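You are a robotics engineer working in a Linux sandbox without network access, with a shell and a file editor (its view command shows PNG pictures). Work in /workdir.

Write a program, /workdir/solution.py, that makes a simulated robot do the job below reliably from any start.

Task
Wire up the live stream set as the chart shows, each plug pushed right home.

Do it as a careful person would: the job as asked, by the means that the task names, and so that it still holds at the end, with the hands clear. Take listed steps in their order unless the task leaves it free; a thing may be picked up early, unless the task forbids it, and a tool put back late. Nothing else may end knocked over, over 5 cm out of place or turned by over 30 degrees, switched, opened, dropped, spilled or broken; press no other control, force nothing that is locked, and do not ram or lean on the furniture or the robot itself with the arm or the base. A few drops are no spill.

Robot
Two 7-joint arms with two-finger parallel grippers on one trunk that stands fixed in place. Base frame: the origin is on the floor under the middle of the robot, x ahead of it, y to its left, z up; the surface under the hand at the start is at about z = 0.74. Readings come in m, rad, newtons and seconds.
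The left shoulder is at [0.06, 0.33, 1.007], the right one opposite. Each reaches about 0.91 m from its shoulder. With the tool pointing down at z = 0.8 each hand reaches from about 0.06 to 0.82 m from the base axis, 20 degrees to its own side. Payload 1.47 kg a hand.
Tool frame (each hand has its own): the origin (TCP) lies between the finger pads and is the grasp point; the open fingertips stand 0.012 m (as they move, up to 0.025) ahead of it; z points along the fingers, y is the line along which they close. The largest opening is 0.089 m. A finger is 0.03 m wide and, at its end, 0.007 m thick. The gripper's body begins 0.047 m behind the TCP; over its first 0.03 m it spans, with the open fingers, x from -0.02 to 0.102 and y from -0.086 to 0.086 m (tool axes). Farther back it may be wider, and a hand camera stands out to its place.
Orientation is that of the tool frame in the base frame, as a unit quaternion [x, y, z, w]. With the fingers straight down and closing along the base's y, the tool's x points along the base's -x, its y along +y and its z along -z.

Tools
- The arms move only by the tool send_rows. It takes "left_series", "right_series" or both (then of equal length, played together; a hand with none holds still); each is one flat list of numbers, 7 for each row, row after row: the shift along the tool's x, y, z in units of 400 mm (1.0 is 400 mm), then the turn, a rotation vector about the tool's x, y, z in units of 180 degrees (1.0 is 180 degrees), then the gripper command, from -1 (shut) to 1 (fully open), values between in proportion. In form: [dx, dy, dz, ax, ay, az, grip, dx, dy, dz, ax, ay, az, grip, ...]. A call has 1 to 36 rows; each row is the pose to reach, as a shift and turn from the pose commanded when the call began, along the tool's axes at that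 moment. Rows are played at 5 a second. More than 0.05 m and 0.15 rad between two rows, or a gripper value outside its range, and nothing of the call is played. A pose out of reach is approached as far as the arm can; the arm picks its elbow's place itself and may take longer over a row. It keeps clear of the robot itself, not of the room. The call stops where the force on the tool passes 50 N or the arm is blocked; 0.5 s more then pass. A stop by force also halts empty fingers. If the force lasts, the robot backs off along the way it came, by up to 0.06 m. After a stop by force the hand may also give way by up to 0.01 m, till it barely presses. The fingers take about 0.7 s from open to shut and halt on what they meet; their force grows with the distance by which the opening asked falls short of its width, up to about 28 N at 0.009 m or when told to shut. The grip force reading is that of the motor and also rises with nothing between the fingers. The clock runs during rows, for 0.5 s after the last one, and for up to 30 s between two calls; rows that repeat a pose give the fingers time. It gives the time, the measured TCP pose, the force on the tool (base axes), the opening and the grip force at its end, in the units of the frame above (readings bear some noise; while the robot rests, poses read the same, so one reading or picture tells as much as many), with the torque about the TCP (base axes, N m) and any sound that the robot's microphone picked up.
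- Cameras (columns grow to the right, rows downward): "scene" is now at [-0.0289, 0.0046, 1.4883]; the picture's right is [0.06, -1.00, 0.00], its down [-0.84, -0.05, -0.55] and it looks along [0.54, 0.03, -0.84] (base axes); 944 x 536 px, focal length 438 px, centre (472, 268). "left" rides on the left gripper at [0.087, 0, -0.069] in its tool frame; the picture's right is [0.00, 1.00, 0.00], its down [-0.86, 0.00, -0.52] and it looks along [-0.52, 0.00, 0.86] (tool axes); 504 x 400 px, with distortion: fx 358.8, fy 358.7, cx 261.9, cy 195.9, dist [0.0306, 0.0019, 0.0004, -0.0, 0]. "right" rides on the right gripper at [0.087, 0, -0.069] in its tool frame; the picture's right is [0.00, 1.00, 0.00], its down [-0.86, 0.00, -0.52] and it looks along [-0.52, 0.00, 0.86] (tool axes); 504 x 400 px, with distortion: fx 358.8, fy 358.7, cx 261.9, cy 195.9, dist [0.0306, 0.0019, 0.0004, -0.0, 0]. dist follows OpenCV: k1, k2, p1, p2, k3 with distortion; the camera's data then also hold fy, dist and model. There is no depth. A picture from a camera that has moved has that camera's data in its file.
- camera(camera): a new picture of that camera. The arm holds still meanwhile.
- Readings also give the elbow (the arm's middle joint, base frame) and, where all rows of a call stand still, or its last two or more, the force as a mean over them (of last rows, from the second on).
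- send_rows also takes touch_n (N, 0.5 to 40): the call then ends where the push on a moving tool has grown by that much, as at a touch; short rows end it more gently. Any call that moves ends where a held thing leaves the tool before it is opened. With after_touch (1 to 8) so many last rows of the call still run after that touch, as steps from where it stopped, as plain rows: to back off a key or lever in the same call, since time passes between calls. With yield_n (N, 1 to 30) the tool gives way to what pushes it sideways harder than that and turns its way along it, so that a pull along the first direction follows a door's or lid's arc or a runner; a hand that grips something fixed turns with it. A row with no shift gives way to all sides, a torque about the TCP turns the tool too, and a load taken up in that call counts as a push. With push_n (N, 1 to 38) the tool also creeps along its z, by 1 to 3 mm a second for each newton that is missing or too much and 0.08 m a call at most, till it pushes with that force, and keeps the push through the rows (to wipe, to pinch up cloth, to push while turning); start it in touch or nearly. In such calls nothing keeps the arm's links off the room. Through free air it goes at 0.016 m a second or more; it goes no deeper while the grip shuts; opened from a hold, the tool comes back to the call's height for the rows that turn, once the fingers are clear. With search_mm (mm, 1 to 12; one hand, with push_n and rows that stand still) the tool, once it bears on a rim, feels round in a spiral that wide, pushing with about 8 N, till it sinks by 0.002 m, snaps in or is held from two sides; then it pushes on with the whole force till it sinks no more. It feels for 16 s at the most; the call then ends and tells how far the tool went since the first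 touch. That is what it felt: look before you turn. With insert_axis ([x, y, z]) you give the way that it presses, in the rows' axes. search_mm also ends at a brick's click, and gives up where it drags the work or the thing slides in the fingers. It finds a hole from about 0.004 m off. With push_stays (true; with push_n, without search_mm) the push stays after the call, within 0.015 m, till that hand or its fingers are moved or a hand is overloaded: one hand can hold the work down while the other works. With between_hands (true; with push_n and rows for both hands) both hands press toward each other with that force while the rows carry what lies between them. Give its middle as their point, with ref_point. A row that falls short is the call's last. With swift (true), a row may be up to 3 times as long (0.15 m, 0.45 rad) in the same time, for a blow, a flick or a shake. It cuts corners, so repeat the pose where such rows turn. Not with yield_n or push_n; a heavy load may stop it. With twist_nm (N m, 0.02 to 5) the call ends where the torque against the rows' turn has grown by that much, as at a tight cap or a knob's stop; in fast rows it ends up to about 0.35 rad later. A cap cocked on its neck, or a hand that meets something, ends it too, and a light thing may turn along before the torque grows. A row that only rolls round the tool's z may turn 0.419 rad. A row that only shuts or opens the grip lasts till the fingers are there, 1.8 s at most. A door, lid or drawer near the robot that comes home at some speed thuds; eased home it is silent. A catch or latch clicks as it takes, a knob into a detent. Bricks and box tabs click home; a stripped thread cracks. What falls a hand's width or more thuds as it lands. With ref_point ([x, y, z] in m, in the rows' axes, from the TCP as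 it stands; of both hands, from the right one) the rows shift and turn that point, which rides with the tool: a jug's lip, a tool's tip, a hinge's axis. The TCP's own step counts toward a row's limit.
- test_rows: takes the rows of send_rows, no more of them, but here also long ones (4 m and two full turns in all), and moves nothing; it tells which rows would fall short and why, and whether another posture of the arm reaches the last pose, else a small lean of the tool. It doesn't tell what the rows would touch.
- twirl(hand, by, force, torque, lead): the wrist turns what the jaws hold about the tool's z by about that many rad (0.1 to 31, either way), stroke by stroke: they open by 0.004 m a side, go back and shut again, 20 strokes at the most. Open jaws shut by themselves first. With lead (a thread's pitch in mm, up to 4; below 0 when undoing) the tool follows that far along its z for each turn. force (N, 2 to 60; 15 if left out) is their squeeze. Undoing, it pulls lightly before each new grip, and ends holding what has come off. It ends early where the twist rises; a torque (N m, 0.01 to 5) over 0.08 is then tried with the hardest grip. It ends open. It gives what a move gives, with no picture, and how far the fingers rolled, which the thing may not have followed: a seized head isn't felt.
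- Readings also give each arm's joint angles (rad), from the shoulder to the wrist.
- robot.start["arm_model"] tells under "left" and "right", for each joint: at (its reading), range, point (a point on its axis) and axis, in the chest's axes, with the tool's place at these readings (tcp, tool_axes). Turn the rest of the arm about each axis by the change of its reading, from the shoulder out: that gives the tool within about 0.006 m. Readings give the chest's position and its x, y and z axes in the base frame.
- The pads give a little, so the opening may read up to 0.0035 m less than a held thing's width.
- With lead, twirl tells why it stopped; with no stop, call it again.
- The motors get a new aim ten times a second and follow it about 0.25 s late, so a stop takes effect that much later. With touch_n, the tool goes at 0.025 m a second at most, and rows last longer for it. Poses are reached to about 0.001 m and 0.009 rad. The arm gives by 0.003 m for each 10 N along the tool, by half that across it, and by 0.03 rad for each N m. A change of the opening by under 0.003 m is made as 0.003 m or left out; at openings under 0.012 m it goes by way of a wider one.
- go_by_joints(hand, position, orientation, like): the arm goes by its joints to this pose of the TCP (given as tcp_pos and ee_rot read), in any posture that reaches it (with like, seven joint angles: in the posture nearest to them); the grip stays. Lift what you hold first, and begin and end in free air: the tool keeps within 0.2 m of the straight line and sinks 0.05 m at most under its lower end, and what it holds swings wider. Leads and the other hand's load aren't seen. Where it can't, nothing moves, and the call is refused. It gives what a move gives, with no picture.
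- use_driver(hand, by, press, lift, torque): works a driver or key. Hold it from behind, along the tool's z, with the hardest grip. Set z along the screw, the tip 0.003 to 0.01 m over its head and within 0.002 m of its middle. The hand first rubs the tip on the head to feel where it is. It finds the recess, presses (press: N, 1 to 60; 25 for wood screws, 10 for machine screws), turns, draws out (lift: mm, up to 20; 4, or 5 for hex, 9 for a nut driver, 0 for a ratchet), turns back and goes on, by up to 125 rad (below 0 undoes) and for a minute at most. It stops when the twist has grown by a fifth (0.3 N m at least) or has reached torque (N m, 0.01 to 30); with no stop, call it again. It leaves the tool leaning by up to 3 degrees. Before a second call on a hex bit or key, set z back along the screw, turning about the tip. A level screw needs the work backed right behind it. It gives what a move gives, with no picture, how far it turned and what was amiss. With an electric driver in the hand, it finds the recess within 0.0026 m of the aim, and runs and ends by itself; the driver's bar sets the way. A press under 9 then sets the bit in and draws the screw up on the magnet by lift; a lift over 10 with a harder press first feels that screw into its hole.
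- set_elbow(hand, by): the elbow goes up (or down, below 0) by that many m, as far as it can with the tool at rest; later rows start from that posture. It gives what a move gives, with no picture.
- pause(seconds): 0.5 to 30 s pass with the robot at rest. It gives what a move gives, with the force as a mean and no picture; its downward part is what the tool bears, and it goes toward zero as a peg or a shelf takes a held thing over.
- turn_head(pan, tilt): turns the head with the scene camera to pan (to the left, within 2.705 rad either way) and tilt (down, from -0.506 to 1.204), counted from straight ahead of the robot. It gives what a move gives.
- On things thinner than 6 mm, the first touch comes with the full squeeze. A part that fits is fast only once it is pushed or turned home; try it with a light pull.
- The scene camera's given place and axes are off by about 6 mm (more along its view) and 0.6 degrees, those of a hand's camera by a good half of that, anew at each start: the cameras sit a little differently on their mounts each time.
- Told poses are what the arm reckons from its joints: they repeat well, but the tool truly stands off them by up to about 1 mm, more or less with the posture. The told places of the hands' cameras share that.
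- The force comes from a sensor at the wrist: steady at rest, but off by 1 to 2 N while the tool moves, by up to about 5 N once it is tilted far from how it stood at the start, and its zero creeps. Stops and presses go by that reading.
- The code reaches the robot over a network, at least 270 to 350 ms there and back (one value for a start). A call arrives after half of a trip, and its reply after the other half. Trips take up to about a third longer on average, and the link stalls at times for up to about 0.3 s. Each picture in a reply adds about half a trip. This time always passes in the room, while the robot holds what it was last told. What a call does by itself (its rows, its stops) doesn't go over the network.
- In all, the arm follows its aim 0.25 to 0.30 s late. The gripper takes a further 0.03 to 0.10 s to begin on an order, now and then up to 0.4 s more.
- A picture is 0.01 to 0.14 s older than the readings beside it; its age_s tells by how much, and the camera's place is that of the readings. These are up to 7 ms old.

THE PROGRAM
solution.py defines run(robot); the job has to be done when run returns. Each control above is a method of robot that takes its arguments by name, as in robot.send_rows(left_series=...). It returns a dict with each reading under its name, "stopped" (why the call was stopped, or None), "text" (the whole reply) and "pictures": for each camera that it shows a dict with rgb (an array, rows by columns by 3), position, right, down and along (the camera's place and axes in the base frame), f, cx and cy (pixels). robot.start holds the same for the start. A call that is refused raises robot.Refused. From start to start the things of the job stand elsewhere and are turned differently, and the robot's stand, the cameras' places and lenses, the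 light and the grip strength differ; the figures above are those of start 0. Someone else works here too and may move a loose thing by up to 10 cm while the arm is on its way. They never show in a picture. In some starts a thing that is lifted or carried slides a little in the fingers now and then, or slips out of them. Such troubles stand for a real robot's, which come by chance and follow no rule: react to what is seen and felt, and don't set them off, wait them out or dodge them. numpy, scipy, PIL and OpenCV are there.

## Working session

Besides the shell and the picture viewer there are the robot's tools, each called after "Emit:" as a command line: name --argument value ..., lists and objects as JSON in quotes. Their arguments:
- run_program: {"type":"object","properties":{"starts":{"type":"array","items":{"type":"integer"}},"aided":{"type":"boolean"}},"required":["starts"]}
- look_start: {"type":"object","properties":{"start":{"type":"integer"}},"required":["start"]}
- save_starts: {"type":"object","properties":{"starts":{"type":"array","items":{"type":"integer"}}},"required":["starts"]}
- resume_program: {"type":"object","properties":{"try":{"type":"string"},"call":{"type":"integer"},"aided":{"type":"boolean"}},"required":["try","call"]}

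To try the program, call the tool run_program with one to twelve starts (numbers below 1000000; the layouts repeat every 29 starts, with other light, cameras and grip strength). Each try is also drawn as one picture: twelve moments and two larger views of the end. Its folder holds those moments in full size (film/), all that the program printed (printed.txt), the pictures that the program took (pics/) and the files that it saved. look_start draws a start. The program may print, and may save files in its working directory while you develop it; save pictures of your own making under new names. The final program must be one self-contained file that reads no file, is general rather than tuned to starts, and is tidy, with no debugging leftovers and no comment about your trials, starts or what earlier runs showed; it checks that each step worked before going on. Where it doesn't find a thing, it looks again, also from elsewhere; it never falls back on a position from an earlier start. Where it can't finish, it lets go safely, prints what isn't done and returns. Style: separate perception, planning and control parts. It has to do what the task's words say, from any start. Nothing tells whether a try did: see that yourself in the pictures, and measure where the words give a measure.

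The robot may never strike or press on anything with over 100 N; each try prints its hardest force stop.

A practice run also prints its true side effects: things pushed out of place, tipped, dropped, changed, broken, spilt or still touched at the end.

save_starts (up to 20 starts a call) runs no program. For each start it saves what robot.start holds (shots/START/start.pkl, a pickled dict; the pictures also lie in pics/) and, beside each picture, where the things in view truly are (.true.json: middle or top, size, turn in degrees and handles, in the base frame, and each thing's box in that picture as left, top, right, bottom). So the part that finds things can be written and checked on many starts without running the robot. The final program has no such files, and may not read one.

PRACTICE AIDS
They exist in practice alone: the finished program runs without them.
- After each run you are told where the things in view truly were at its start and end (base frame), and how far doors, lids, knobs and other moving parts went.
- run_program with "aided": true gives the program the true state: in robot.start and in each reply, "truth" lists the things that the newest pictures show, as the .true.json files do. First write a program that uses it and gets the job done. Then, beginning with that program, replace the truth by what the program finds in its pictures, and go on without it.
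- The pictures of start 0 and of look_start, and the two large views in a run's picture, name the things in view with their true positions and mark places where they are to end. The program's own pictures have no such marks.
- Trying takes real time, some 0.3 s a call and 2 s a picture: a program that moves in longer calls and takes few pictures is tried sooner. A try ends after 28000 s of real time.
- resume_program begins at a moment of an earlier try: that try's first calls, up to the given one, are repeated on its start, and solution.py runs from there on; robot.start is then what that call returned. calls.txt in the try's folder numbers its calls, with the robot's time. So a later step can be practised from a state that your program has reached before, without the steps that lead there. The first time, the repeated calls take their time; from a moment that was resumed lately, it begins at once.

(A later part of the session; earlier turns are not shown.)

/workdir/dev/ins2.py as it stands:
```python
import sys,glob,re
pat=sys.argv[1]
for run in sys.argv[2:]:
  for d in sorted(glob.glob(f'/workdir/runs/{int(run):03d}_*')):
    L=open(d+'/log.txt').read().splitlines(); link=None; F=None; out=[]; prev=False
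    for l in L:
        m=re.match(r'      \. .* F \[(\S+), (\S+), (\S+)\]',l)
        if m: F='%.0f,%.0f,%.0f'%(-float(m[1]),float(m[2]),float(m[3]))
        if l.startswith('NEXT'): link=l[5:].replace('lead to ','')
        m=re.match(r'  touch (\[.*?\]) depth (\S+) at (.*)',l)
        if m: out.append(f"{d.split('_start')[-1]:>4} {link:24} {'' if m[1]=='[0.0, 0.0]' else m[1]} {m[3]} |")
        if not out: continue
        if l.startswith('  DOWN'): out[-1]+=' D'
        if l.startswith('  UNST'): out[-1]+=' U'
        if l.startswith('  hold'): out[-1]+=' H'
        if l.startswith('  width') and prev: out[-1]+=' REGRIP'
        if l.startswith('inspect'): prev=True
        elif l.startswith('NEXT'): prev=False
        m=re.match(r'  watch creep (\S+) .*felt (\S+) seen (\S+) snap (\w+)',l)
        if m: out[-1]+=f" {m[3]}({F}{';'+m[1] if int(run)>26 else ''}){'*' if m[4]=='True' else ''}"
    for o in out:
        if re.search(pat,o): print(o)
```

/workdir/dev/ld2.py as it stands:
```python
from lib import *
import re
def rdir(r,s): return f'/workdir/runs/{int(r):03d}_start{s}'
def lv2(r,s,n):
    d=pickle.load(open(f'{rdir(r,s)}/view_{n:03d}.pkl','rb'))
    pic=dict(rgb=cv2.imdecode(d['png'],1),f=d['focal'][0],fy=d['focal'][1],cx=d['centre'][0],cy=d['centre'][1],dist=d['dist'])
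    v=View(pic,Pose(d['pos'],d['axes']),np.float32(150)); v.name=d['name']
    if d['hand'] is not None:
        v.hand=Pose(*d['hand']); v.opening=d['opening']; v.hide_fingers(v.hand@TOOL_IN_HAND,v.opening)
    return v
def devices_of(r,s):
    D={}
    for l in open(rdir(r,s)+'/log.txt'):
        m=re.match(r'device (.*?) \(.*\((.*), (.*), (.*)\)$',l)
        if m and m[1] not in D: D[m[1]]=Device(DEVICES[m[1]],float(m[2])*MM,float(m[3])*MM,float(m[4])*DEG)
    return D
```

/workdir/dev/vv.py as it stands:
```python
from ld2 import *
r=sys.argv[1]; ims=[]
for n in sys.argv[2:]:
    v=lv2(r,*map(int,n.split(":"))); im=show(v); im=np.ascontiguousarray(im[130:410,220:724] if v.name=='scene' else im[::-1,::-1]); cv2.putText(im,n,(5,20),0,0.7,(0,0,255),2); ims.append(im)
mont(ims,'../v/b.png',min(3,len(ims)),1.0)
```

Emit:
run_program --starts '[135,136,138,139,142,143]'

```text
start 135: the program ran to its end; ended at 694 s after 328 calls; force stops 0; side effects: none; picture: runs/030_start135/film.png
truly, at the start (base frame, m): purple lead middle [0.431, 0.273, 0.743]; purple plug middle [0.566, 0.298, 0.747], turned -102.0 degrees; purple plug middle [0.543, 0.193, 0.747], turned -102.0 degrees; red lead middle [0.503, 0.108, 0.743]; red plug middle [0.623, 0.155, 0.745], turned -93.0 degrees; red plug middle [0.616, 0.047, 0.745], turned -93.0 degrees; green lead middle [0.456, -0.031, 0.743]; green plug middle [0.539, 0.07, 0.746], turned -63.0 degrees; green plug middle [0.587, -0.027, 0.746], turned -64.0 degrees; blue lead middle [0.54, -0.25, 0.743]; blue plug middle [0.662, -0.21, 0.745], turned -97.0 degrees; blue plug middle [0.65, -0.318, 0.745], turned -97.0 degrees; yellow lead middle [0.406, -0.227, 0.743]; yellow plug middle [0.534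, -0.226, 0.747], turned -115.0 degrees; yellow plug middle [0.49, -0.325, 0.746], turned -114.0 degrees; ring light middle [0.755, -0.395, 0.929], turned -90.0 degrees
truly, at the end (base frame, m): purple lead middle [0.56, 0.25, 0.756]; purple plug middle [0.664, 0.303, 0.774], turned -91.0 degrees; purple plug middle [0.703, 0.207, 0.774], turned -101.0 degrees; red lead middle [0.564, 0.061, 0.755]; red plug middle [0.678, 0.122, 0.774], turned -102.0 degrees; red plug middle [0.674, -0.018, 0.774], turned -92.0 degrees; green lead middle [0.608, -0.07, 0.764]; green plug middle [0.673, 0.078, 0.774], turned -101.0 degrees; green plug middle [0.725, -0.211, 0.774], turned -90.0 degrees; blue lead middle [0.591, -0.173, 0.756]; blue plug middle [0.673, -0.065, 0.774], turned -90.0 degrees; blue plug middle [0.722, -0.259, 0.774], turned -90.0 degrees; yellow lead middle [0.582, -0.252, 0.755]; yellow plug middle [0.674, -0.111, 0.774], turned -89.0 degrees; yellow plug middle [0.675, -0.394, 0.774], turned -91.0 degrees

start 136: the program ran to its end; ended at 743 s after 362 calls; force stops 0; side effects: none; picture: runs/030_start136/film.png
truly, at the start (base frame, m): purple lead middle [0.437, 0.294, 0.743]; purple plug middle [0.575, 0.3, 0.747], turned -111.0 degrees; purple plug middle [0.536, 0.199, 0.747], turned -111.0 degrees; red lead middle [0.445, -0.004, 0.743]; red plug middle [0.552, 0.066, 0.745], turned -81.0 degrees; red plug middle [0.569, -0.041, 0.745], turned -82.0 degrees; green lead middle [0.476, -0.053, 0.744]; green plug middle [0.592, 0.01, 0.746], turned -86.0 degrees; green plug middle [0.599, -0.099, 0.746], turned -86.0 degrees; blue lead middle [0.439, -0.218, 0.743]; blue plug middle [0.538, -0.138, 0.745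], turned -76.0 degrees; blue plug middle [0.565, -0.242, 0.745], turned -76.0 degrees; yellow lead middle [0.352, -0.274, 0.742]; yellow plug middle [0.46, -0.204, 0.747], turned -82.0 degrees; yellow plug middle [0.475, -0.311, 0.746], turned -82.0 degrees; ring light middle [0.705, -0.395, 0.929], turned -90.0 degrees
truly, at the end (base frame, m): purple lead middle [0.51, 0.244, 0.756]; purple plug middle [0.637, 0.302, 0.774], turned -82.0 degrees; purple plug middle [0.635, 0.206, 0.774], turned -90.0 degrees; red lead middle [0.52, 0.049, 0.755]; red plug middle [0.628, 0.118, 0.773], turned -90.0 degrees; red plug middle [0.64, -0.019, 0.773], turned -92.0 degrees; green lead middle [0.584, -0.073, 0.759]; green plug middle [0.631, 0.074, 0.774], turned -89.0 degrees; green plug middle [0.725, -0.198, 0.774], turned -95.0 degrees; blue lead middle [0.571, -0.166, 0.757]; blue plug middle [0.638, -0.065, 0.774], turned -91.0 degrees; blue plug middle [0.716, -0.245, 0.774], turned -96.0 degrees; yellow lead middle [0.539, -0.25, 0.757]; yellow plug middle [0.637, -0.111, 0.775], turned -92.0 degrees; yellow plug middle [0.625, -0.395, 0.774], turned -91.0 degrees; ring light middle [0.705, -0.395, 0.929], turned -90.0 degrees

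start 138: the program ran to its end; ended at 1069 s after 481 calls; force stops 1, the hardest at 50 N; side effects: none; picture: runs/030_start138/film.png
truly, at the start (base frame, m): purple lead middle [0.529, 0.284, 0.743]; purple plug middle [0.651, 0.349, 0.747], turned -85.0 degrees; purple plug middle [0.66, 0.241, 0.747], turned -85.0 degrees; red lead middle [0.531, 0.104, 0.743]; red plug middle [0.658, 0.121, 0.745], turned -107.0 degrees; red plug middle [0.626, 0.018, 0.745], turned -107.0 degrees; green lead middle [0.448, -0.096, 0.743]; green plug middle [0.535, 0.002, 0.746], turned -66.0 degrees; green plug middle [0.579, -0.096, 0.746], turned -66.0 degrees; blue lead middle [0.483, -0.219, 0.743]; blue plug middle [0.588, -0.145, 0.745], turned -80.0 degrees; blue plug middle [0.607, -0.252, 0.745], turned -80.0 degrees; yellow lead middle [0.436, -0.388, 0.743]; yellow plug middle [0.516, -0.287, 0.746], turned -63.0 degrees; yellow plug middle [0.565, -0.383, 0.746], turned -63.0 degrees
truly, at the end (base frame, m): purple lead middle [0.603, 0.238, 0.756]; purple plug middle [0.72, 0.296, 0.774], turned -82.0 degrees; purple plug middle [0.736, 0.2, 0.774], turned -89.0 degrees; red lead middle [0.625, 0.083, 0.805]; red plug middle [0.729, 0.112, 0.773], turned -91.0 degrees; red plug middle [0.702, -0.014, 0.773], turned -102.0 degrees; green lead middle [0.598, -0.057, 0.755]; green plug middle [0.734, 0.067, 0.774], turned -88.0 degrees; green plug middle [0.649, -0.207, 0.774], turned -93.0 degrees; blue lead middle [0.562, -0.135, 0.755]; blue plug middle [0.691, -0.059, 0.774], turned -103.0 degrees; blue plug middle [0.643, -0.254, 0.774], turned -94.0 degrees; yellow lead middle [0.588, -0.243, 0.763]; yellow plug middle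 [0.68, -0.104, 0.774], turned -103.0 degrees; yellow plug middle [0.675, -0.395, 0.774], turned -91.0 degrees

start 139: the program ran to its end; ended at 1005 s after 528 calls; force stops 0; side effects: none; picture: runs/030_start139/film.png
truly, at the start (base frame, m): purple lead middle [0.375, 0.411, 0.743]; purple plug middle [0.511, 0.441, 0.747], turned -101.0 degrees; purple plug middle [0.49, 0.335, 0.747], turned -101.0 degrees; red lead middle [0.403, 0.184, 0.744]; red plug middle [0.481, 0.29, 0.745], turned -58.0 degrees; red plug middle [0.527, 0.19, 0.745], turned -60.0 degrees; green lead middle [0.436, 0.202, 0.744]; green plug middle [0.565, 0.235, 0.746], turned -102.0 degrees; green plug middle [0.542, 0.127, 0.746], turned -98.0 degrees; blue lead middle [0.339, 0.065, 0.741]; blue plug middle [0.457, 0.092, 0.745], turned -100.0 degrees; blue plug middle [0.45, 0.002, 0.745], turned -102.0 degrees; yellow lead middle [0.444, -0.163, 0.743]; yellow plug middle [0.573, -0.162, 0.746], turned -115.0 degrees; yellow plug middle [0.528, -0.26, 0.746], turned -115.0 degrees; ring light middle [0.705, -0.245, 0.929], turned -90.0 degrees
truly, at the end (base frame, m): purple lead middle [0.514, 0.391, 0.756]; purple plug middle [0.638, 0.462, 0.774], turned -76.0 degrees; purple plug middle [0.638, 0.343, 0.774], turned -91.0 degrees; red lead middle [0.536, 0.168, 0.757]; red plug middle [0.629, 0.256, 0.774], turned -91.0 degrees; red plug middle [0.663, 0.114, 0.774], turned -77.0 degrees; green lead middle [0.498, 0.163, 0.75]; green plug middle [0.632, 0.211, 0.774], turned -91.0 degrees; green plug middle [0.597, 0.111, 0.746], turned -79.0 degrees; blue lead middle [0.54, -0.012, 0.755]; blue plug middle [0.673, 0.069, 0.773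], turned -76.0 degrees; blue plug middle [0.629, -0.097, 0.773], turned -92.0 degrees; yellow lead middle [0.558, -0.105, 0.761]; yellow plug middle [0.685, 0.024, 0.774], turned -76.0 degrees; yellow plug middle [0.625, -0.245, 0.774], turned -90.0 degrees; microphone middle [0.699, 0.477, 0.863], turned -76.0 degrees
Not done: green lead to phone dock AUDIO

start 142: the program ran to its end; ended at 943 s after 423 calls; force stops 1, the hardest at 50 N; side effects: none; picture: runs/030_start142/film.png
truly, at the start (base frame, m): purple lead middle [0.513, 0.267, 0.743]; purple plug middle [0.611, 0.364, 0.747], turned -69.0 degrees; purple plug middle [0.651, 0.263, 0.747], turned -69.0 degrees; red lead middle [0.476, 0.197, 0.743]; red plug middle [0.561, 0.293, 0.745], turned -66.0 degrees; red plug middle [0.604, 0.193, 0.745], turned -66.0 degrees; green lead middle [0.372, 0.122, 0.738]; green plug middle [0.491, 0.181, 0.746], turned -88.0 degrees; green plug middle [0.491, 0.074, 0.746], turned -86.0 degrees; blue lead middle [0.453, -0.113, 0.743]; blue plug middle [0.552, -0.031, 0.745], turned -76.0 degrees; blue plug middle [0.58, -0.136, 0.745], turned -76.0 degrees; yellow lead middle [0.529, -0.345, 0.743]; yellow plug middle [0.646, -0.291, 0.746], turned -90.0 degrees; yellow plug middle [0.646, -0.399, 0.746], turned -90.0 degrees; ring light middle [0.755, -0.345, 0.929], turned -90.0 degrees
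truly, at the end (base frame, m): purple lead middle [0.605, 0.297, 0.756]; purple plug middle [0.759, 0.357, 0.774], turned -75.0 degrees; purple plug middle [0.694, 0.241, 0.774], turned -81.0 degrees; red lead middle [0.581, 0.087, 0.756]; red plug middle [0.7, 0.153, 0.773], turned -81.0 degrees; red plug middle [0.69, 0.035, 0.773], turned -89.0 degrees; green lead middle [0.606, -0.026, 0.759]; green plug middle [0.71, 0.11, 0.774], turned -80.0 degrees; green plug middle [0.707, -0.149, 0.774], turned -87.0 degrees; blue lead middle [0.588, -0.11, 0.754]; blue plug middle [0.689, -0.011, 0.774], turned -89.0 degrees; blue plug middle [0.705, -0.196, 0.773], turned -89.0 degrees; yellow lead middle [0.591, -0.198, 0.756]; yellow plug middle [0.691, -0.057, 0.774], turned -89.0 degrees; yellow plug middle [0.675, -0.345, 0.774], turned -91.0 degrees

start 143: the program ran to its end; ended at 906 s after 474 calls; force stops 0; side effects: none; picture: runs/030_start143/film.png
truly, at the start (base frame, m): purple lead middle [0.427, 0.428, 0.743]; purple plug middle [0.565, 0.417, 0.747], turned -118.0 degrees; purple plug middle [0.515, 0.321, 0.747], turned -118.0 degrees; red lead middle [0.412, 0.213, 0.743]; red plug middle [0.529, 0.262, 0.745], turned -92.0 degrees; red plug middle [0.525, 0.147, 0.745], turned -93.0 degrees; green lead middle [0.467, 0.118, 0.744]; green plug middle [0.56, 0.206, 0.746], turned -77.0 degrees; green plug middle [0.6, 0.104, 0.746], turned -70.0 degrees; blue lead middle [0.346, -0.037, 0.742]; blue plug middle [0.474, -0.039, 0.745], turned -116.0 degrees; blue plug middle [0.426, -0.136, 0.745], turned -116.0 degrees; yellow lead middle [0.391, -0.31, 0.743]; yellow plug middle [0.479, -0.216, 0.746], turned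 -68.0 degrees; yellow plug middle [0.52, -0.316, 0.746], turned -68.0 degrees; ring light middle [0.705, -0.295, 0.929], turned -90.0 degrees
truly, at the end (base frame, m): purple lead middle [0.521, 0.361, 0.756]; purple plug middle [0.659, 0.415, 0.774], turned -75.0 degrees; purple plug middle [0.633, 0.308, 0.774], turned -96.0 degrees; red lead middle [0.511, 0.156, 0.756]; red plug middle [0.616, 0.22, 0.773], turned -95.0 degrees; red plug middle [0.633, 0.089, 0.774], turned -90.0 degrees; green lead middle [0.491, 0.151, 0.75]; green plug middle [0.616, 0.177, 0.774], turned -96.0 degrees; green plug middle [0.602, 0.104, 0.746], turned -89.0 degrees; blue lead middle [0.511, -0.045, 0.755]; blue plug middle [0.632, 0.043, 0.774], turned -91.0 degrees; blue plug middle [0.609, -0.142, 0.774], turned -88.0 degrees; yellow lead middle [0.537, -0.147, 0.761]; yellow plug middle [0.632, -0.003, 0.774], turned -90.0 degrees; yellow plug middle [0.625, -0.295, 0.774], turned -91.0 degrees
Not done: green lead to phone dock AUDIO
```

```bash
cd /workdir; python3 dev/sum.py 30; python3 dev/ins2.py . 30 | cut -c1-300
```

```text
== 030_start135 
    snaps 10 gaps [-0.0, 0.1, 0.1, 0.4, -0.0, -0.3, 0.3, 0.1, -0.1, 0.0] minfit 0.66
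    moved {'mic': (1, 0.5), 'mix': (5, 0.2), 'cha': (3, -1.1), 'pho': (4, 0.2), 'rin': (1, -0.2)}
== 030_start136 
    337 SETBACK ['green lead to mixer LIVE'] the plug had to be laid out first
    snaps 10 gaps [-0.1, 0.4, 0.3, 0.6, -0.2, -0.1, -0.1, 0.1, -0.2, 0.3] minfit 0.65
    moved {'mic': (1, 0.4), 'mix': (4, -1.2), 'cha': (3, 0.0), 'pho': (4, -1.7), 'rin': (0, 0.1)}
== 030_start138 
    240   hold red lead to charger SOUND right roll -0.0 spot [32.5, -20.8] z [-0.53 -0.63  0.57] cam [-0.85  0.4  -0.
    767   hold red lead to mixer POWER right roll -0.0 spot [55.0, -82.5] z [-0.47 -0.81  0.34] cam [0.17 0.3  0.94] r
    785   hold red lead to mixer POWER right roll -0.0 spot [73.0, -80.7] z [-0.47 -0.81  0.34] cam [-0.06  0.42  0.91
    848   hold red lead to mixer POWER right roll -0.0 spot [55.0, -82.5] z [-0.47 -0.81  0.34] cam [0.17 0.3  0.94] r
    snaps 10 gaps [-0.4, 0.1, 0.6, 0.6, 0.5, 0.0, 0.2, -0.2, 0.2, 0.1] minfit 0.67
    moved {'mic': (2, 0.0), 'mix': (24, 0.5), 'cha': (22, -1.3), 'pho': (2, -0.1), 'rin': (0, -0.2)}
== 030_start139 Not done: green lead to phone dock AUDIO
    617 SETBACK ['green lead to phone dock AUDIO'] no hand can take the plug
    648 SETBACK ['green lead to phone dock AUDIO'] no hand can take the plug
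    679 SETBACK ['green lead to phone dock AUDIO'] no hand can take the plug
    710 SETBACK ['green lead to phone dock AUDIO'] no hand can take the plug
    741 SETBACK ['green lead to phone dock AUDIO'] no hand can take the plug
    772 SETBACK ['green lead to phone dock AUDIO'] no hand can take the plug
    803 SETBACK ['green lead to phone dock AUDIO'] no hand can take the plug
    834 SETBACK ['green lead to phone dock AUDIO'] no hand can take the plug
    865 SETBACK ['green lead to phone dock AUDIO'] no hand can take the plug
    896 SETBACK ['green lead to phone dock AUDIO'] no hand can take the plug
    927 SETBACK ['green lead to phone dock AUDIO'] no hand can take the plug
    958 SETBACK ['green lead to phone dock AUDIO'] no hand can take the plug
    snaps 9 gaps [0.1, -0.1, 0.1, 0.2, 0.3, -0.2, 0.1, 1.0, 0.1] minfit 0.66
    moved {'cha': (16, 3.8), 'mic': (1, 0.3), 'mix': (2, 0.4), 'pho': (1, 0.2), 'rin': (1, 0.1)}
== 030_start142 
    263 SETBACK ['yellow lead to ring light POWER'] the plug has slid in the fingers
    568   hold red lead to mixer POWER right roll -0.0 spot [55.0, -82.5] z [-0.47 -0.81  0.34] cam [0.17 0.3  0.94] r
    590 SETBACK ['red lead to mixer POWER'] the push was stopped
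    snaps 10 gaps [0.4, 0.0, 0.3, 0.8, 0.1, 0.0, 0.0, 0.1, 1.1, 0.0] minfit 0.66
    moved {'mix': (15, 2.8), 'mic': (2, 0.7), 'cha': (4, -1.2), 'pho': (7, -0.1), 'rin': (0, 0.0)}
== 030_start143 Not done: green lead to phone dock AUDIO
    611 SETBACK ['green lead to phone dock AUDIO'] no hand can take the plug
    636 SETBACK ['green lead to phone dock AUDIO'] no hand can take the plug
    661 SETBACK ['green lead to phone dock AUDIO'] no hand can take the plug
    686 SETBACK ['green lead to phone dock AUDIO'] no hand can take the plug
    711 SETBACK ['green lead to phone dock AUDIO'] no hand can take the plug
    736 SETBACK ['green lead to phone dock AUDIO'] no hand can take the plug
    761 SETBACK ['green lead to phone dock AUDIO'] no hand can take the plug
    786 SETBACK ['green lead to phone dock AUDIO'] no hand can take the plug
    811 SETBACK ['green lead to phone dock AUDIO'] no hand can take the plug
    836 SETBACK ['green lead to phone dock AUDIO'] no hand can take the plug
    861 SETBACK ['green lead to phone dock AUDIO'] no hand can take the plug
    886 SETBACK ['green lead to phone dock AUDIO'] no hand can take the plug
    snaps 9 gaps [0.1, 0.2, 0.8, 0.3, -0.2, -0.1, 0.1, 0.0, 0.0] minfit 0.66
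    moved {'mic': (2, 0.9), 'mix': (4, -0.7), 'cha': (3, 0.1), 'pho': (1, 0.8), 'rin': (1, 0.0)}
 135 purple mixer MIC         [0.0, 0.6] [-14.7, -0.4, -0.1] | 10.1(8,0,2;0.6) 7.5(10,1,0;2.7) D 4.2(7,1,2;2.9) -0.9(12,1,8;3.2)*
 135 purple microphone OUT    [0.0, 0.6] [-11.3, -0.2, -0.2] | 7.5(9,-0,2;1.7) D 3.8(5,-1,2;1.6) 0.3(13,-1,7;1.7)*
 135 yellow charger LAMP      [0.0, 0.6] [-5.4, -0.7, 0.6] | -0.3(8,-1,-0;0.2)*
 135 blue charger PHONE       [0.0, 0.6] [-5.9, -0.1, -0.3] | 2.3(5,0,-0;0.3) 0.9(10,-0,2;0.4)*
 135 blue phone dock POWER    [0.0, 0.6] [-4.4, 0.3, 0.1] | 2.8(9,-0,2;0.1) 1.8(9,1,2;1.3) 1.2(8,-0,-0;2.3) D -0.9(14,-0,8;2.8)*
 135 yellow ring light POWER  [0.0, 0.6] [-5.1, -0.5, -0.3] | 2.0(11,1,3;0.5) -0.2(9,0,-2;0.4)*
 135 green phone dock AUDIO   [0.0, 0.6] [-6.3, -0.3, -0.2] | 1.9(9,1,2;3.3) D -2.0(11,1,5;3.6)*
 135 red charger SOUND        [0.0, 0.6] [-6.7, -0.7, -0.1] |
 135 red charger SOUND        [0.0, 2.1] [-5.6, 0.3, 0.5] | 2.8(4,-2,-2;1.9) -1.6(7,0,-1;2.5)*
 135 green mixer LIVE         [0.0, 0.6] [-3.9, -0.2, -0.7] | -0.5(6,-1,-2;4.5)*
 135 red mixer POWER          [0.0, 0.6] [-6.1, -0.1, -0.0] | 5.3(8,-0,1;4.9) 4.3(10,-0,2;5.2) 3.5(9,0,1;6.2) D 0.4(14,-0,8;6.8)*
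 136 purple mixer MIC         [0.0, 0.6] [-16.6, -0.7, 0.0] | 10.5(11,0,2;-1.3) 7.1(11,2,1;1.7) D 4.0(6,-0,1;2.1) -0.8(14,2,9;3.2)*
 136 purple microphone OUT    [0.0, 0.6] [-16.2, -0.6, -0.3] | 11.9(7,0,1;0.9) 9.5(9,-1,0;2.1) D 5.6(7,-0,2;2.2) 1.1(14,1,8;2.2)*
 136 red mixer POWER          [0.0, 0.6] [-3.8, -0.1, -0.2] | 2.3(7,-1,2;3.3) -0.1(9,1,2;3.3)*
 136 red charger SOUND        [0.0, 0.6] [-7.8, -0.3, -0.4] |
 136 red charger SOUND        [0.0, 2.1] [-5.1, -0.0, -0.2] | 2.7(4,-0,-1;1.5) D -1.0(15,-2,9;1.9)*
 136 green mixer LIVE         [0.0, 0.6] [-4.4, -0.4, 0.1] | -0.7(9,-0,1;3.3)*
 136 blue charger PHONE       [0.0, 0.6] [-7.5, -0.0, -0.2] |
 136 blue charger PHONE       [0.0, 2.1] [-7.0, -0.7, 0.3] |
 136 blue charger PHONE       [1.6, 0.4] [-7.1, 1.6, 0.1] |
 136 blue charger PHONE       [-1.6, 0.4] [-3.6, -0.6, 0.2] | -0.1(5,0,1;2.5) -1.9(8,-0,2;2.2)*
 136 yellow ring light POWER  [0.0, 0.6] [-9.1, 0.4, -0.1] |
 136 yellow ring light POWER  [0.0, 2.1] [-4.9, -0.0, 0.9] | 0.2(7,-0,-1;0.3)*
 136 blue phone dock POWER    [0.0, 0.6] [-3.1, 0.1, 0.2] | -1.3(8,0,1;-0.0)*
 136 green phone dock AUDIO   [0.0, 0.6] [-7.8, -0.4, 0.1] | 3.5(10,-1,2;0.4) 1.8(10,1,1;1.5) D -1.4(13,-1,6;1.9)*
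 136 yellow charger LAMP      [0.0, 0.6] [-8.5, -0.3, 0.5] |
 136 yellow charger LAMP      [0.0, 2.1] [-5.9, -0.4, 0.6] | 1.2(6,-1,1;3.0) -0.4(7,-0,-2;3.5)*
 138 purple mixer MIC         [0.0, 0.6] [-10.1, -0.8, 0.1] | 4.7(7,1,1;1.3) -1.2(8,0,-1;1.7)*
 138 purple microphone OUT    [0.0, 0.6] [-15.5, -0.3, 0.1] | 11.0(9,1,2;1.5) D 9.3(14,1,6;1.2) 7.0(8,-1,3;1.2) 5.0(10,1,6;2.2) 2.8(10,1,6;3.2) 0.5(13,-0,8;3.8)*
 138 red charger SOUND        [0.0, 0.6] [-4.6, -0.1, -0.0] | 2.8(5,-0,0;0.6) 1.2(6,1,1;3.8) D 0.0(3,-1,4;8.5) H -3.2(12,1,3;9.4)*
 138 red mixer POWER          [0.0, 0.6] [-3.6, -0.9, 0.3] | 1.8(10,2,4;2.1) -0.3(7,0,0;2.0)*
 138 blue charger PHONE       [0.0, 0.6] [-4.4, 0.5, -0.2] | 2.4(7,-2,2;10.1) 0.5(7,0,0;12.0) D -1.5(11,-3,9;14.4)*
 138 blue phone dock POWER    [0.0, 0.6] [-6.8, 0.5, 0.2] | 2.7(5,-1,-0;0.5) -0.9(6,-1,-1;1.0)*
 138 green phone dock AUDIO   [0.0, 0.6] [-6.8, 0.2, 0.2] | 2.8(10,-1,3;1.0) 0.3(8,0,1;2.0) D -1.1(13,0,7;2.2)*
 138 yellow charger LAMP      [0.0, 0.6] [-6.9, 0.3, -0.3] | 3.5(2,0,-1;18.1) D 0.7(4,-1,3;20.7) -1.5(9,-1,6;23.0)*
 138 yellow ring light POWER  [0.0, 0.6] [-7.4, -0.2, 0.2] | 1.3(5,-2,-0;0.5) -1.5(9,-1,-2;0.5)*
 138 green mixer LIVE         [0.0, 0.6] [-7.5, -0.1, 0.1] | 4.0(9,2,3;2.5) 2.7(8,1,1;3.6) D 1.5(9,-0,4;5.5) -0.2(10,-0,6;5.6) -2.0(11,1,9;5.6)* REGRIP 0.1(9,1,3;6.2) -0.1(4,-0,0;7.0) -0.3(8,0,2;9.5) D -0.1(12,1,6;11.3) -0.0(12,0,8;13.3) H H 0.0(8,0,2;15.0) -0.0(9,0,3;20.2) REGRIP 0.0(9,0,4;21.8) D 
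 139 purple mixer MIC         [0.0, 0.6] [-9.4, -0.2, -0.1] | 4.5(7,1,0;0.9) -1.1(8,1,-2;1.7)*
 139 purple microphone OUT    [0.0, 0.6] [-15.9, -0.2, -0.2] | 11.7(5,2,-1;0.9) 6.6(9,0,-0;1.1) 2.0(8,0,-1;1.7) D 0.4(12,0,4;1.8)*
 139 blue charger PHONE       [0.0, 0.6] [-6.6, -0.9, 0.7] |
 139 blue charger PHONE       [0.0, 2.1] [-3.2, -0.6, 0.6] | 1.4(8,-1,-1;0.6) -1.4(6,-1,-2;1.1) -2.3(11,1,1;1.7)*
 139 blue phone dock POWER    [0.0, 0.6] [-3.6, -0.0, -0.2] | 3.1(7,1,1;0.3) 0.5(8,-0,1;0.6)*
 139 yellow charger LAMP      [0.0, 0.6] [-8.1, 0.2, 0.2] |
 139 yellow charger LAMP      [0.0, 2.1] [-7.3, 0.1, 0.7] | 2.2(2,-0,-4;3.7) D -1.5(2,-1,1;8.5) REGRIP -1.4(2,-1,-2;13.7)*
 139 yellow ring light POWER  [0.0, 0.6] [-5.0, 0.2, 0.1] | -1.8(7,1,0;0.5)*
 139 red charger SOUND        [0.0, 0.6] [-3.3, -0.1, -0.0] | 1.0(5,-1,-1;14.4) -1.8(7,1,0;15.8)*
 139 green mixer LIVE         [0.0, 0.6] [-6.9, -0.4, 0.0] | 3.6(11,0,3;2.5) 2.6(10,-0,1;3.7) D -2.5(10,1,5;3.7)*
 139 red mixer POWER          [0.0, 0.6] [-3.7, -0.1, 0.2] | 1.8(9,2,4;4.1) -0.2(9,0,1;4.1)*
 142 blue charger PHONE       [0.0, 0.6] [-5.7, 0.7, -0.1] | 2.0(6,-1,0;0.2) -1.4(5,0,-1;0.6)*
 142 blue phone dock POWER    [0.0, 0.6] [-6.7, -0.1, 0.1] | 3.3(7,-0,2;0.1) 2.5(12,-2,4;2.2) D -0.9(12,0,7;2.9)*
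 142 yellow charger LAMP      [0.0, 0.6] [-5.9, 0.1, 0.1] | 5.7(9,-0,2;4.4) D 1.9(12,-1,7;4.3)*
 142 yellow ring light POWER  [0.0, 0.6] [-4.4, 0.3, 0.3] | -1.4(9,0,0;0.2)*
 142 green mixer LIVE         [0.0, 0.6] [-3.5, -0.7, -1.9] | 2.1(8,-1,-1;2.9) D -0.2(4,-3,1;4.3) -2.4(14,2,8;5.7)*
 142 green phone dock AUDIO   [0.0, 0.6] [-6.2, 0.1, 0.0] | 2.3(11,0,2;3.6) 1.0(8,2,-1;4.9) D -1.6(9,-0,4;6.8)*
 142 red charger SOUND        [0.0, 0.6] [-6.7, 0.6, 0.0] |
 142 red charger SOUND        [0.0, 2.1] [-3.5, -0.3, 0.6] | 1.8(8,1,1;5.4) 0.0(9,1,1;6.4) D -2.0(14,2,7;6.7)*
 142 red mixer POWER          [0.0, 0.6] [-4.8, -0.8, -0.2] | 3.0(8,1,1;6.1) 2.4(8,-0,2;9.0) D 1.7(9,-1,4;12.4) H
 142 red mixer POWER          [0.0, 0.6] [-6.6, -0.1, -0.0] | 4.0(8,1,2;12.5) 3.0(10,-0,2;14.1) D 2.0(11,-0,6;16.5) -0.4(14,1,11;16.6)*
 142 purple mixer MIC         [0.0, 0.6] [-14.6, -0.4, -0.3] | 10.4(8,-0,2;17.4) 8.6(6,0,0;22.0) D 7.2(9,2,5;24.4) 5.3(10,1,6;25.4) REGRIP 2.8(9,1,3;27.3) D -0.0(7,1,5;28.4) -1.6(14,1,9;28.5)*
 142 purple microphone OUT    [0.0, 0.6] [-14.7, -0.5, -0.2] | 9.3(9,-1,2;1.0) 5.9(9,-1,1;1.9) D 1.0(9,1,5;2.3)*
 143 purple mixer MIC         [0.0, 0.6] [-15.7, 0.4, -0.0] | 9.4(8,1,1;0.1) 6.1(10,2,-0;3.6) D 2.7(7,0,1;4.5) -2.1(12,0,8;4.0)*
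 143 purple microphone OUT    [0.0, 0.6] [-15.6, 0.0, -0.5] | 10.9(8,1,0;0.6) 7.7(9,-0,-1;2.2) D 3.6(7,0,1;1.9) 0.4(14,1,8;1.8)*
 143 blue charger PHONE       [0.0, 0.6] [-7.1, 0.1, 0.6] |
 143 blue charger PHONE       [0.0, 2.1] [-6.2, 0.2, 0.8] | 3.8(6,0,-1;1.0) 2.3(9,0,1;2.1) D -1.2(15,2,8;2.5)*
 143 blue phone dock POWER    [0.0, 0.6] [-6.3, 0.4, -0.1] | 2.4(5,0,-0;0.1) -2.0(9,-2,0;0.5)*
 143 yellow charger LAMP      [0.0, 0.6] [-3.9, -0.1, 0.4] | -0.8(6,0,-2;3.8)*
 143 yellow ring light POWER  [0.0, 0.6] [-5.5, 0.4, 0.2] | 2.5(12,-0,4;0.6) -0.5(7,-0,-2;0.8)*
 143 green mixer LIVE         [0.0, 0.6] [-4.6, 0.2, 0.5] | -1.3(8,0,0;5.2)*
 143 red mixer POWER          [0.0, 0.6] [-4.6, -0.6, 0.1] | 2.8(8,0,3;5.2) 2.0(11,-0,2;5.4) -0.4(7,-0,-1;5.6)*
 143 red charger SOUND        [0.0, 0.6] [-7.6, 0.2, -0.0] |
 143 red charger SOUND        [0.0, 2.1] [-6.8, -0.1, 0.9] |
 143 red charger SOUND        [1.6, 0.4] [-6.0, 1.4, -0.0] | 4.5(6,-1,2;5.8) D 2.0(12,0,7;5.9) -1.4(12,0,10;5.9)*
```

```bash
cd /workdir; for s in 139 143; do grep -n "NEXT\|rank green lead to phone" runs/030_start$s/log.txt | head -24; done; sed -n 585,620p runs/030_start139/log.txt | cut -c1-200 | sed 's/ J \[[^]]*\]//'; sed -n 585,612p runs/030_start143/log.txt | cut -c1-200 | sed 's/ J \[[^]]*\]//'
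```

```text
46:  rank green lead to phone dock AUDIO buried 0.52 hemmed 0.00 fence 1.0
53:NEXT purple lead to mixer MIC
108:  rank green lead to phone dock AUDIO buried 0.51 hemmed 0.00 fence 1.0
114:NEXT purple lead to microphone OUT
179:  rank green lead to phone dock AUDIO buried 0.51 hemmed 0.00 fence 1.0
184:NEXT blue lead to charger PHONE
253:NEXT blue lead to phone dock POWER
304:  rank green lead to phone dock AUDIO buried 0.07 hemmed 0.00 fence 0.5
309:NEXT yellow lead to charger LAMP
386:  rank green lead to phone dock AUDIO buried 0.06 hemmed 0.00 fence 0.5
390:NEXT yellow lead to ring light POWER
436:  rank green lead to phone dock AUDIO buried 0.06 hemmed 0.00 fence 0.5
439:NEXT red lead to charger SOUND
491:NEXT green lead to mixer LIVE
546:  rank green lead to phone dock AUDIO buried 0.00 hemmed 1.00 fence 0.0
548:NEXT red lead to mixer POWER
602:  rank green lead to phone dock AUDIO buried 0.00 hemmed 1.00 fence 0.0
603:NEXT green lead to phone dock AUDIO
633:  rank green lead to phone dock AUDIO buried 0.00 hemmed 1.00 fence 0.0
634:NEXT green lead to phone dock AUDIO
664:  rank green lead to phone dock AUDIO buried 0.00 hemmed 1.00 fence 0.0
665:NEXT green lead to phone dock AUDIO
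695:  rank green lead to phone dock AUDIO buried 0.00 hemmed 1.00 fence 0.0
696:NEXT green lead to phone dock AUDIO
45:  rank green lead to phone dock AUDIO buried 0.60 hemmed 0.00 fence 0.5
52:NEXT purple lead to mixer MIC
118:  rank green lead to phone dock AUDIO buried 0.60 hemmed 0.00 fence 0.5
124:NEXT purple lead to microphone OUT
189:  rank green lead to phone dock AUDIO buried 0.60 hemmed 0.00 fence 0.5
194:NEXT blue lead to charger PHONE
260:  rank green lead to phone dock AUDIO buried 0.09 hemmed 0.00 fence 0.5
265:NEXT blue lead to phone dock POWER
316:  rank green lead to phone dock AUDIO buried 0.09 hemmed 0.00 fence 0.5
321:NEXT yellow lead to charger LAMP
367:  rank green lead to phone dock AUDIO buried 0.09 hemmed 0.00 fence 0.5
372:NEXT yellow lead to ring light POWER
422:  rank green lead to phone dock AUDIO buried 0.09 hemmed 0.00 fence 0.5
426:NEXT green lead to mixer LIVE
470:  rank green lead to phone dock AUDIO buried 0.89 hemmed 0.00 fence 2.5
473:NEXT red lead to mixer POWER
528:  rank green lead to phone dock AUDIO buried 0.82 hemmed 0.00 fence 2.5
530:NEXT red lead to charger SOUND
596:  rank green lead to phone dock AUDIO buried 0.00 hemmed 1.00 fence 0.0
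597:NEXT green lead to phone dock AUDIO
621:  rank green lead to phone dock AUDIO buried 0.00 hemmed 1.00 fence 0.0
622:NEXT green lead to phone dock AUDIO
646:  rank green lead to phone dock AUDIO buried 0.00 hemmed 1.00 fence 0.0
647:NEXT green lead to phone dock AUDIO
      . l 594.9 [624.8, 255.5, 796.9] [-1.1, 0.8, -0.1] err [0.0, 0.0, 0.0] 0.1 F [3.3, 0.1, -3.1] w 13.9 
      . l 597.0 [624.8, 255.5, 796.9] [-1.1, 0.9, -0.0] err [0.0, 0.0, 0.0] 0.1 F [-0.3, 0.7, -0.4] w 26.0 
      . l 598.6 [624.2, 255.9, 847.5] [-1.1, 0.8, -0.0] err [-0.6, 0.4, 0.5] 0.0 F [-0.0, 0.7, -0.4] w 26.0 
      . l 602.9 [299.0, 498.0, 982.2] [65.1, -0.1, 0.4] err [-2.2, 0.1, 2.2] 0.4 F [0.6, 0.4, 0.2] w 88.7 
      view 96 scene
  changed microphone 0.0
  changed mixer 0.0
  changed charger 0.0
  changed phone dock 0.0
  changed ring light 0.0
  loose green [(0.42, 'mini jack', [600.0, 112.0], 2.8)]
      . l 607.3 [400.9, 400.4, 970.0] [0.2, -0.0, 0.1] err [0.9, 0.4, 0.0] 0.3 F [-0.1, 0.6, -0.2] w 88.7 
      view 97 left
  loose green [(0.52, 'mini jack', [450.0, 206.0], -170.1), (0.52, 'mini jack', [486.0, 212.0], 9.9)]
      . l 611.0 [399.1, 139.7, 970.5] [-0.3, 0.1, -0.1] err [-0.9, -0.3, 0.5] 0.4 F [0.1, 1.0, -0.1] w 88.7 
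      view 98 left
  loose green [(0.9, 'mini jack', [598.0, 112.0], 9.3), (0.52, 'mini jack', [422.0, 170.0], 89.7)]
  rank green lead to phone dock AUDIO buried 0.00 hemmed 1.00 fence 0.0
NEXT green lead to phone dock AUDIO
      . l 614.4 [560.6, 112.3, 861.6] [0.2, -0.2, -0.1] err [0.6, 0.3, 0.6] 0.3 F [-0.4, 0.7, 0.1] w 88.7 
      view 99 left
      . l 617.0 [629.3, 156.6, 851.0] [0.1, -0.0, 0.1] err [0.3, 0.6, 0.0] 0.2 F [-0.1, 0.8, 0.1] w 88.7 
      view 100 left
      . l 619.6 [628.3, 65.3, 850.8] [-0.2, 0.0, 0.0] err [-0.7, -0.7, -0.2] 0.2 F [-0.0, 0.8, -0.1] w 88.7 
      view 101 left
  measure mini jack 0.39 [0.3, -0.1, -0.8] [-0.0, 2.7, -0.4]
  examined ('mini jack', [595.3, 110.6, 746.0], 10.8, 'rough off', [2.7, 1.4, 0.0])
      . l 622.8 [452.6, 90.7, 860.9] [-0.2, -0.1, 0.0] err [-0.2, 0.1, -0.1] 0.3 F [0.2, 0.7, -0.1] w 88.7 
      view 102 left
      . l 625.4 [522.9, 136.5, 851.2] [0.2, 0.2, 0.1] err [0.1, 0.9, 0.2] 0.3 F [0.0, 0.8, -0.3] w 88.7 
      view 103 left
      . l 627.9 [522.3, 44.7, 851.5] [0.2, 0.2, 0.1] err [-0.5, -0.9, 0.5] 0.3 F [0.0, 0.7, -0.0] w 88.7 
      view 104 left
SETBACK ['green lead to phone dock AUDIO'] no hand can take the plug
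      . l 633.4 [300.8, 502.2, 977.0] [65.0, -0.0, -0.4] err [2.3, 0.2, -3.0] 0.4 F [0.6, 0.7, 0.1] w 88.7 
      view 105 scene
      . l 578.8 [629.8, 88.6, 795.5] [-0.1, 0.6, 0.3] err [0.0, -0.1, 0.0] 0.3 F [-0.2, -0.8, 0.7] w 18.0 
      . l 580.5 [629.7, 89.1, 795.2] [-0.1, 0.6, 0.3] err [-0.1, 0.4, -0.3] 0.3 F [0.1, -0.2, -0.2] w 29.9 
      . l 582.0 [629.5, 90.1, 846.4] [-0.1, 0.6, 0.3] err [-0.3, 1.4, -0.6] 0.3 F [0.1, -0.4, -0.3] w 29.9 
      . l 586.6 [299.0, 498.9, 978.4] [65.0, 0.2, -0.4] err [-1.4, 0.4, -1.6] 0.5 F [0.1, -0.5, -0.1] w 88.4 
      view 96 scene
  changed microphone 0.0
  changed mixer 0.0
  changed charger 0.03
  changed phone dock 0.0
  changed ring light 0.0
  loose green [(0.78, 'mini jack', [602.0, 106.0], 1.1)]
  rank green lead to phone dock AUDIO buried 0.00 hemmed 1.00 fence 0.0
NEXT green lead to phone dock AUDIO
      . l 591.6 [564.5, 107.3, 859.0] [0.2, -0.0, 0.2] err [0.5, 1.3, -2.0] 0.3 F [0.3, -0.1, -0.1] w 88.4 
      view 97 left
      . l 594.1 [632.7, 148.7, 850.6] [-0.3, 0.1, 0.1] err [-0.3, -0.3, -0.4] 0.4 F [0.1, -0.1, -0.1] w 88.4 
      view 98 left
      . l 596.7 [633.3, 59.0, 851.2] [0.2, 0.2, 0.0] err [0.3, 0.0, 0.2] 0.3 F [0.2, -0.3, -0.2] w 88.4 
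      view 99 left
  measure mini jack 0.71 [-0.2, -0.0, 0.5] [0.0, 1.6, 0.1]
  examined ('mini jack', [599.8, 103.9, 746.0], 0.7, 'rough off', [2.2, 2.1, -0.0])
      . l 599.8 [456.1, 103.0, 860.3] [0.1, -0.1, -0.3] err [0.6, 0.3, -0.7] 0.4 F [0.4, -0.1, -0.1] w 88.4 
      view 100 left
      . l 602.4 [525.4, 147.0, 851.6] [-0.0, -0.2, 0.1] err [-0.1, -0.7, 0.6] 0.3 F [0.1, 0.0, 0.2] w 88.4 
      view 101 left
      . l 605.1 [525.3, 58.1, 851.0] [0.0, 0.3, 0.1] err [-0.2, 0.4, 0.0] 0.4 F [0.4, -0.0, -0.1] w 88.4 
      view 102 left
SETBACK ['green lead to phone dock AUDIO'] no hand can take the plug
```

```bash
cd /workdir/dev; python3 vv.py 30 139:96 139:99 139:102 143:96 143:97 143:100; cd ..; sed -n 430,439p runs/030_start139/log.txt | cut -c1-200; sed -n 465,473p runs/030_start143/log.txt | cut -c1-200;  sed -n 524,530p runs/030_start143/log.txt | cut -c1-200
```

```text
  changed charger 0.0
  changed phone dock 0.0
  changed ring light 0.02
  loose green [(0.82, 'mini jack', [564.0, 236.0], -9.6), (0.78, 'mini jack', [542.0, 126.0], -9.3)]
  loose red [(0.86, 'USB-C', [484.0, 292.0], 30.8), (0.86, 'USB-A', [530.0, 192.0], 29.8)]
  rank green lead to mixer LIVE buried 0.53 hemmed 0.00 fence 0.5
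  rank green lead to phone dock AUDIO buried 0.06 hemmed 0.00 fence 0.5
  rank red lead to mixer POWER buried 0.56 hemmed 0.00 fence 0.0
  rank red lead to charger SOUND buried 0.49 hemmed 0.00 fence 0.0
NEXT red lead to charger SOUND
  changed charger 0.0
  changed phone dock 0.0
  changed ring light 0.0
  loose green [(0.85, 'mini jack', [602.0, 106.0], 1.3)]
  loose red [(0.9, 'USB-C', [532.0, 264.0], 0.1), (0.89, 'USB-A', [528.0, 148.0], -1.9)]
  rank green lead to phone dock AUDIO buried 0.89 hemmed 0.00 fence 2.5
  rank red lead to mixer POWER buried 0.00 hemmed 0.00 fence 0.0
  rank red lead to charger SOUND buried 0.67 hemmed 0.00 fence 0.0
NEXT red lead to mixer POWER
  changed phone dock 0.0
  changed ring light 0.0
  loose green [(0.84, 'mini jack', [602.0, 106.0], 1.8)]
  loose red [(0.88, 'USB-A', [530.0, 146.0], -8.7)]
  rank green lead to phone dock AUDIO buried 0.82 hemmed 0.00 fence 2.5
  rank red lead to charger SOUND buried 0.67 hemmed 0.00 fence 0.0
NEXT red lead to charger SOUND
```

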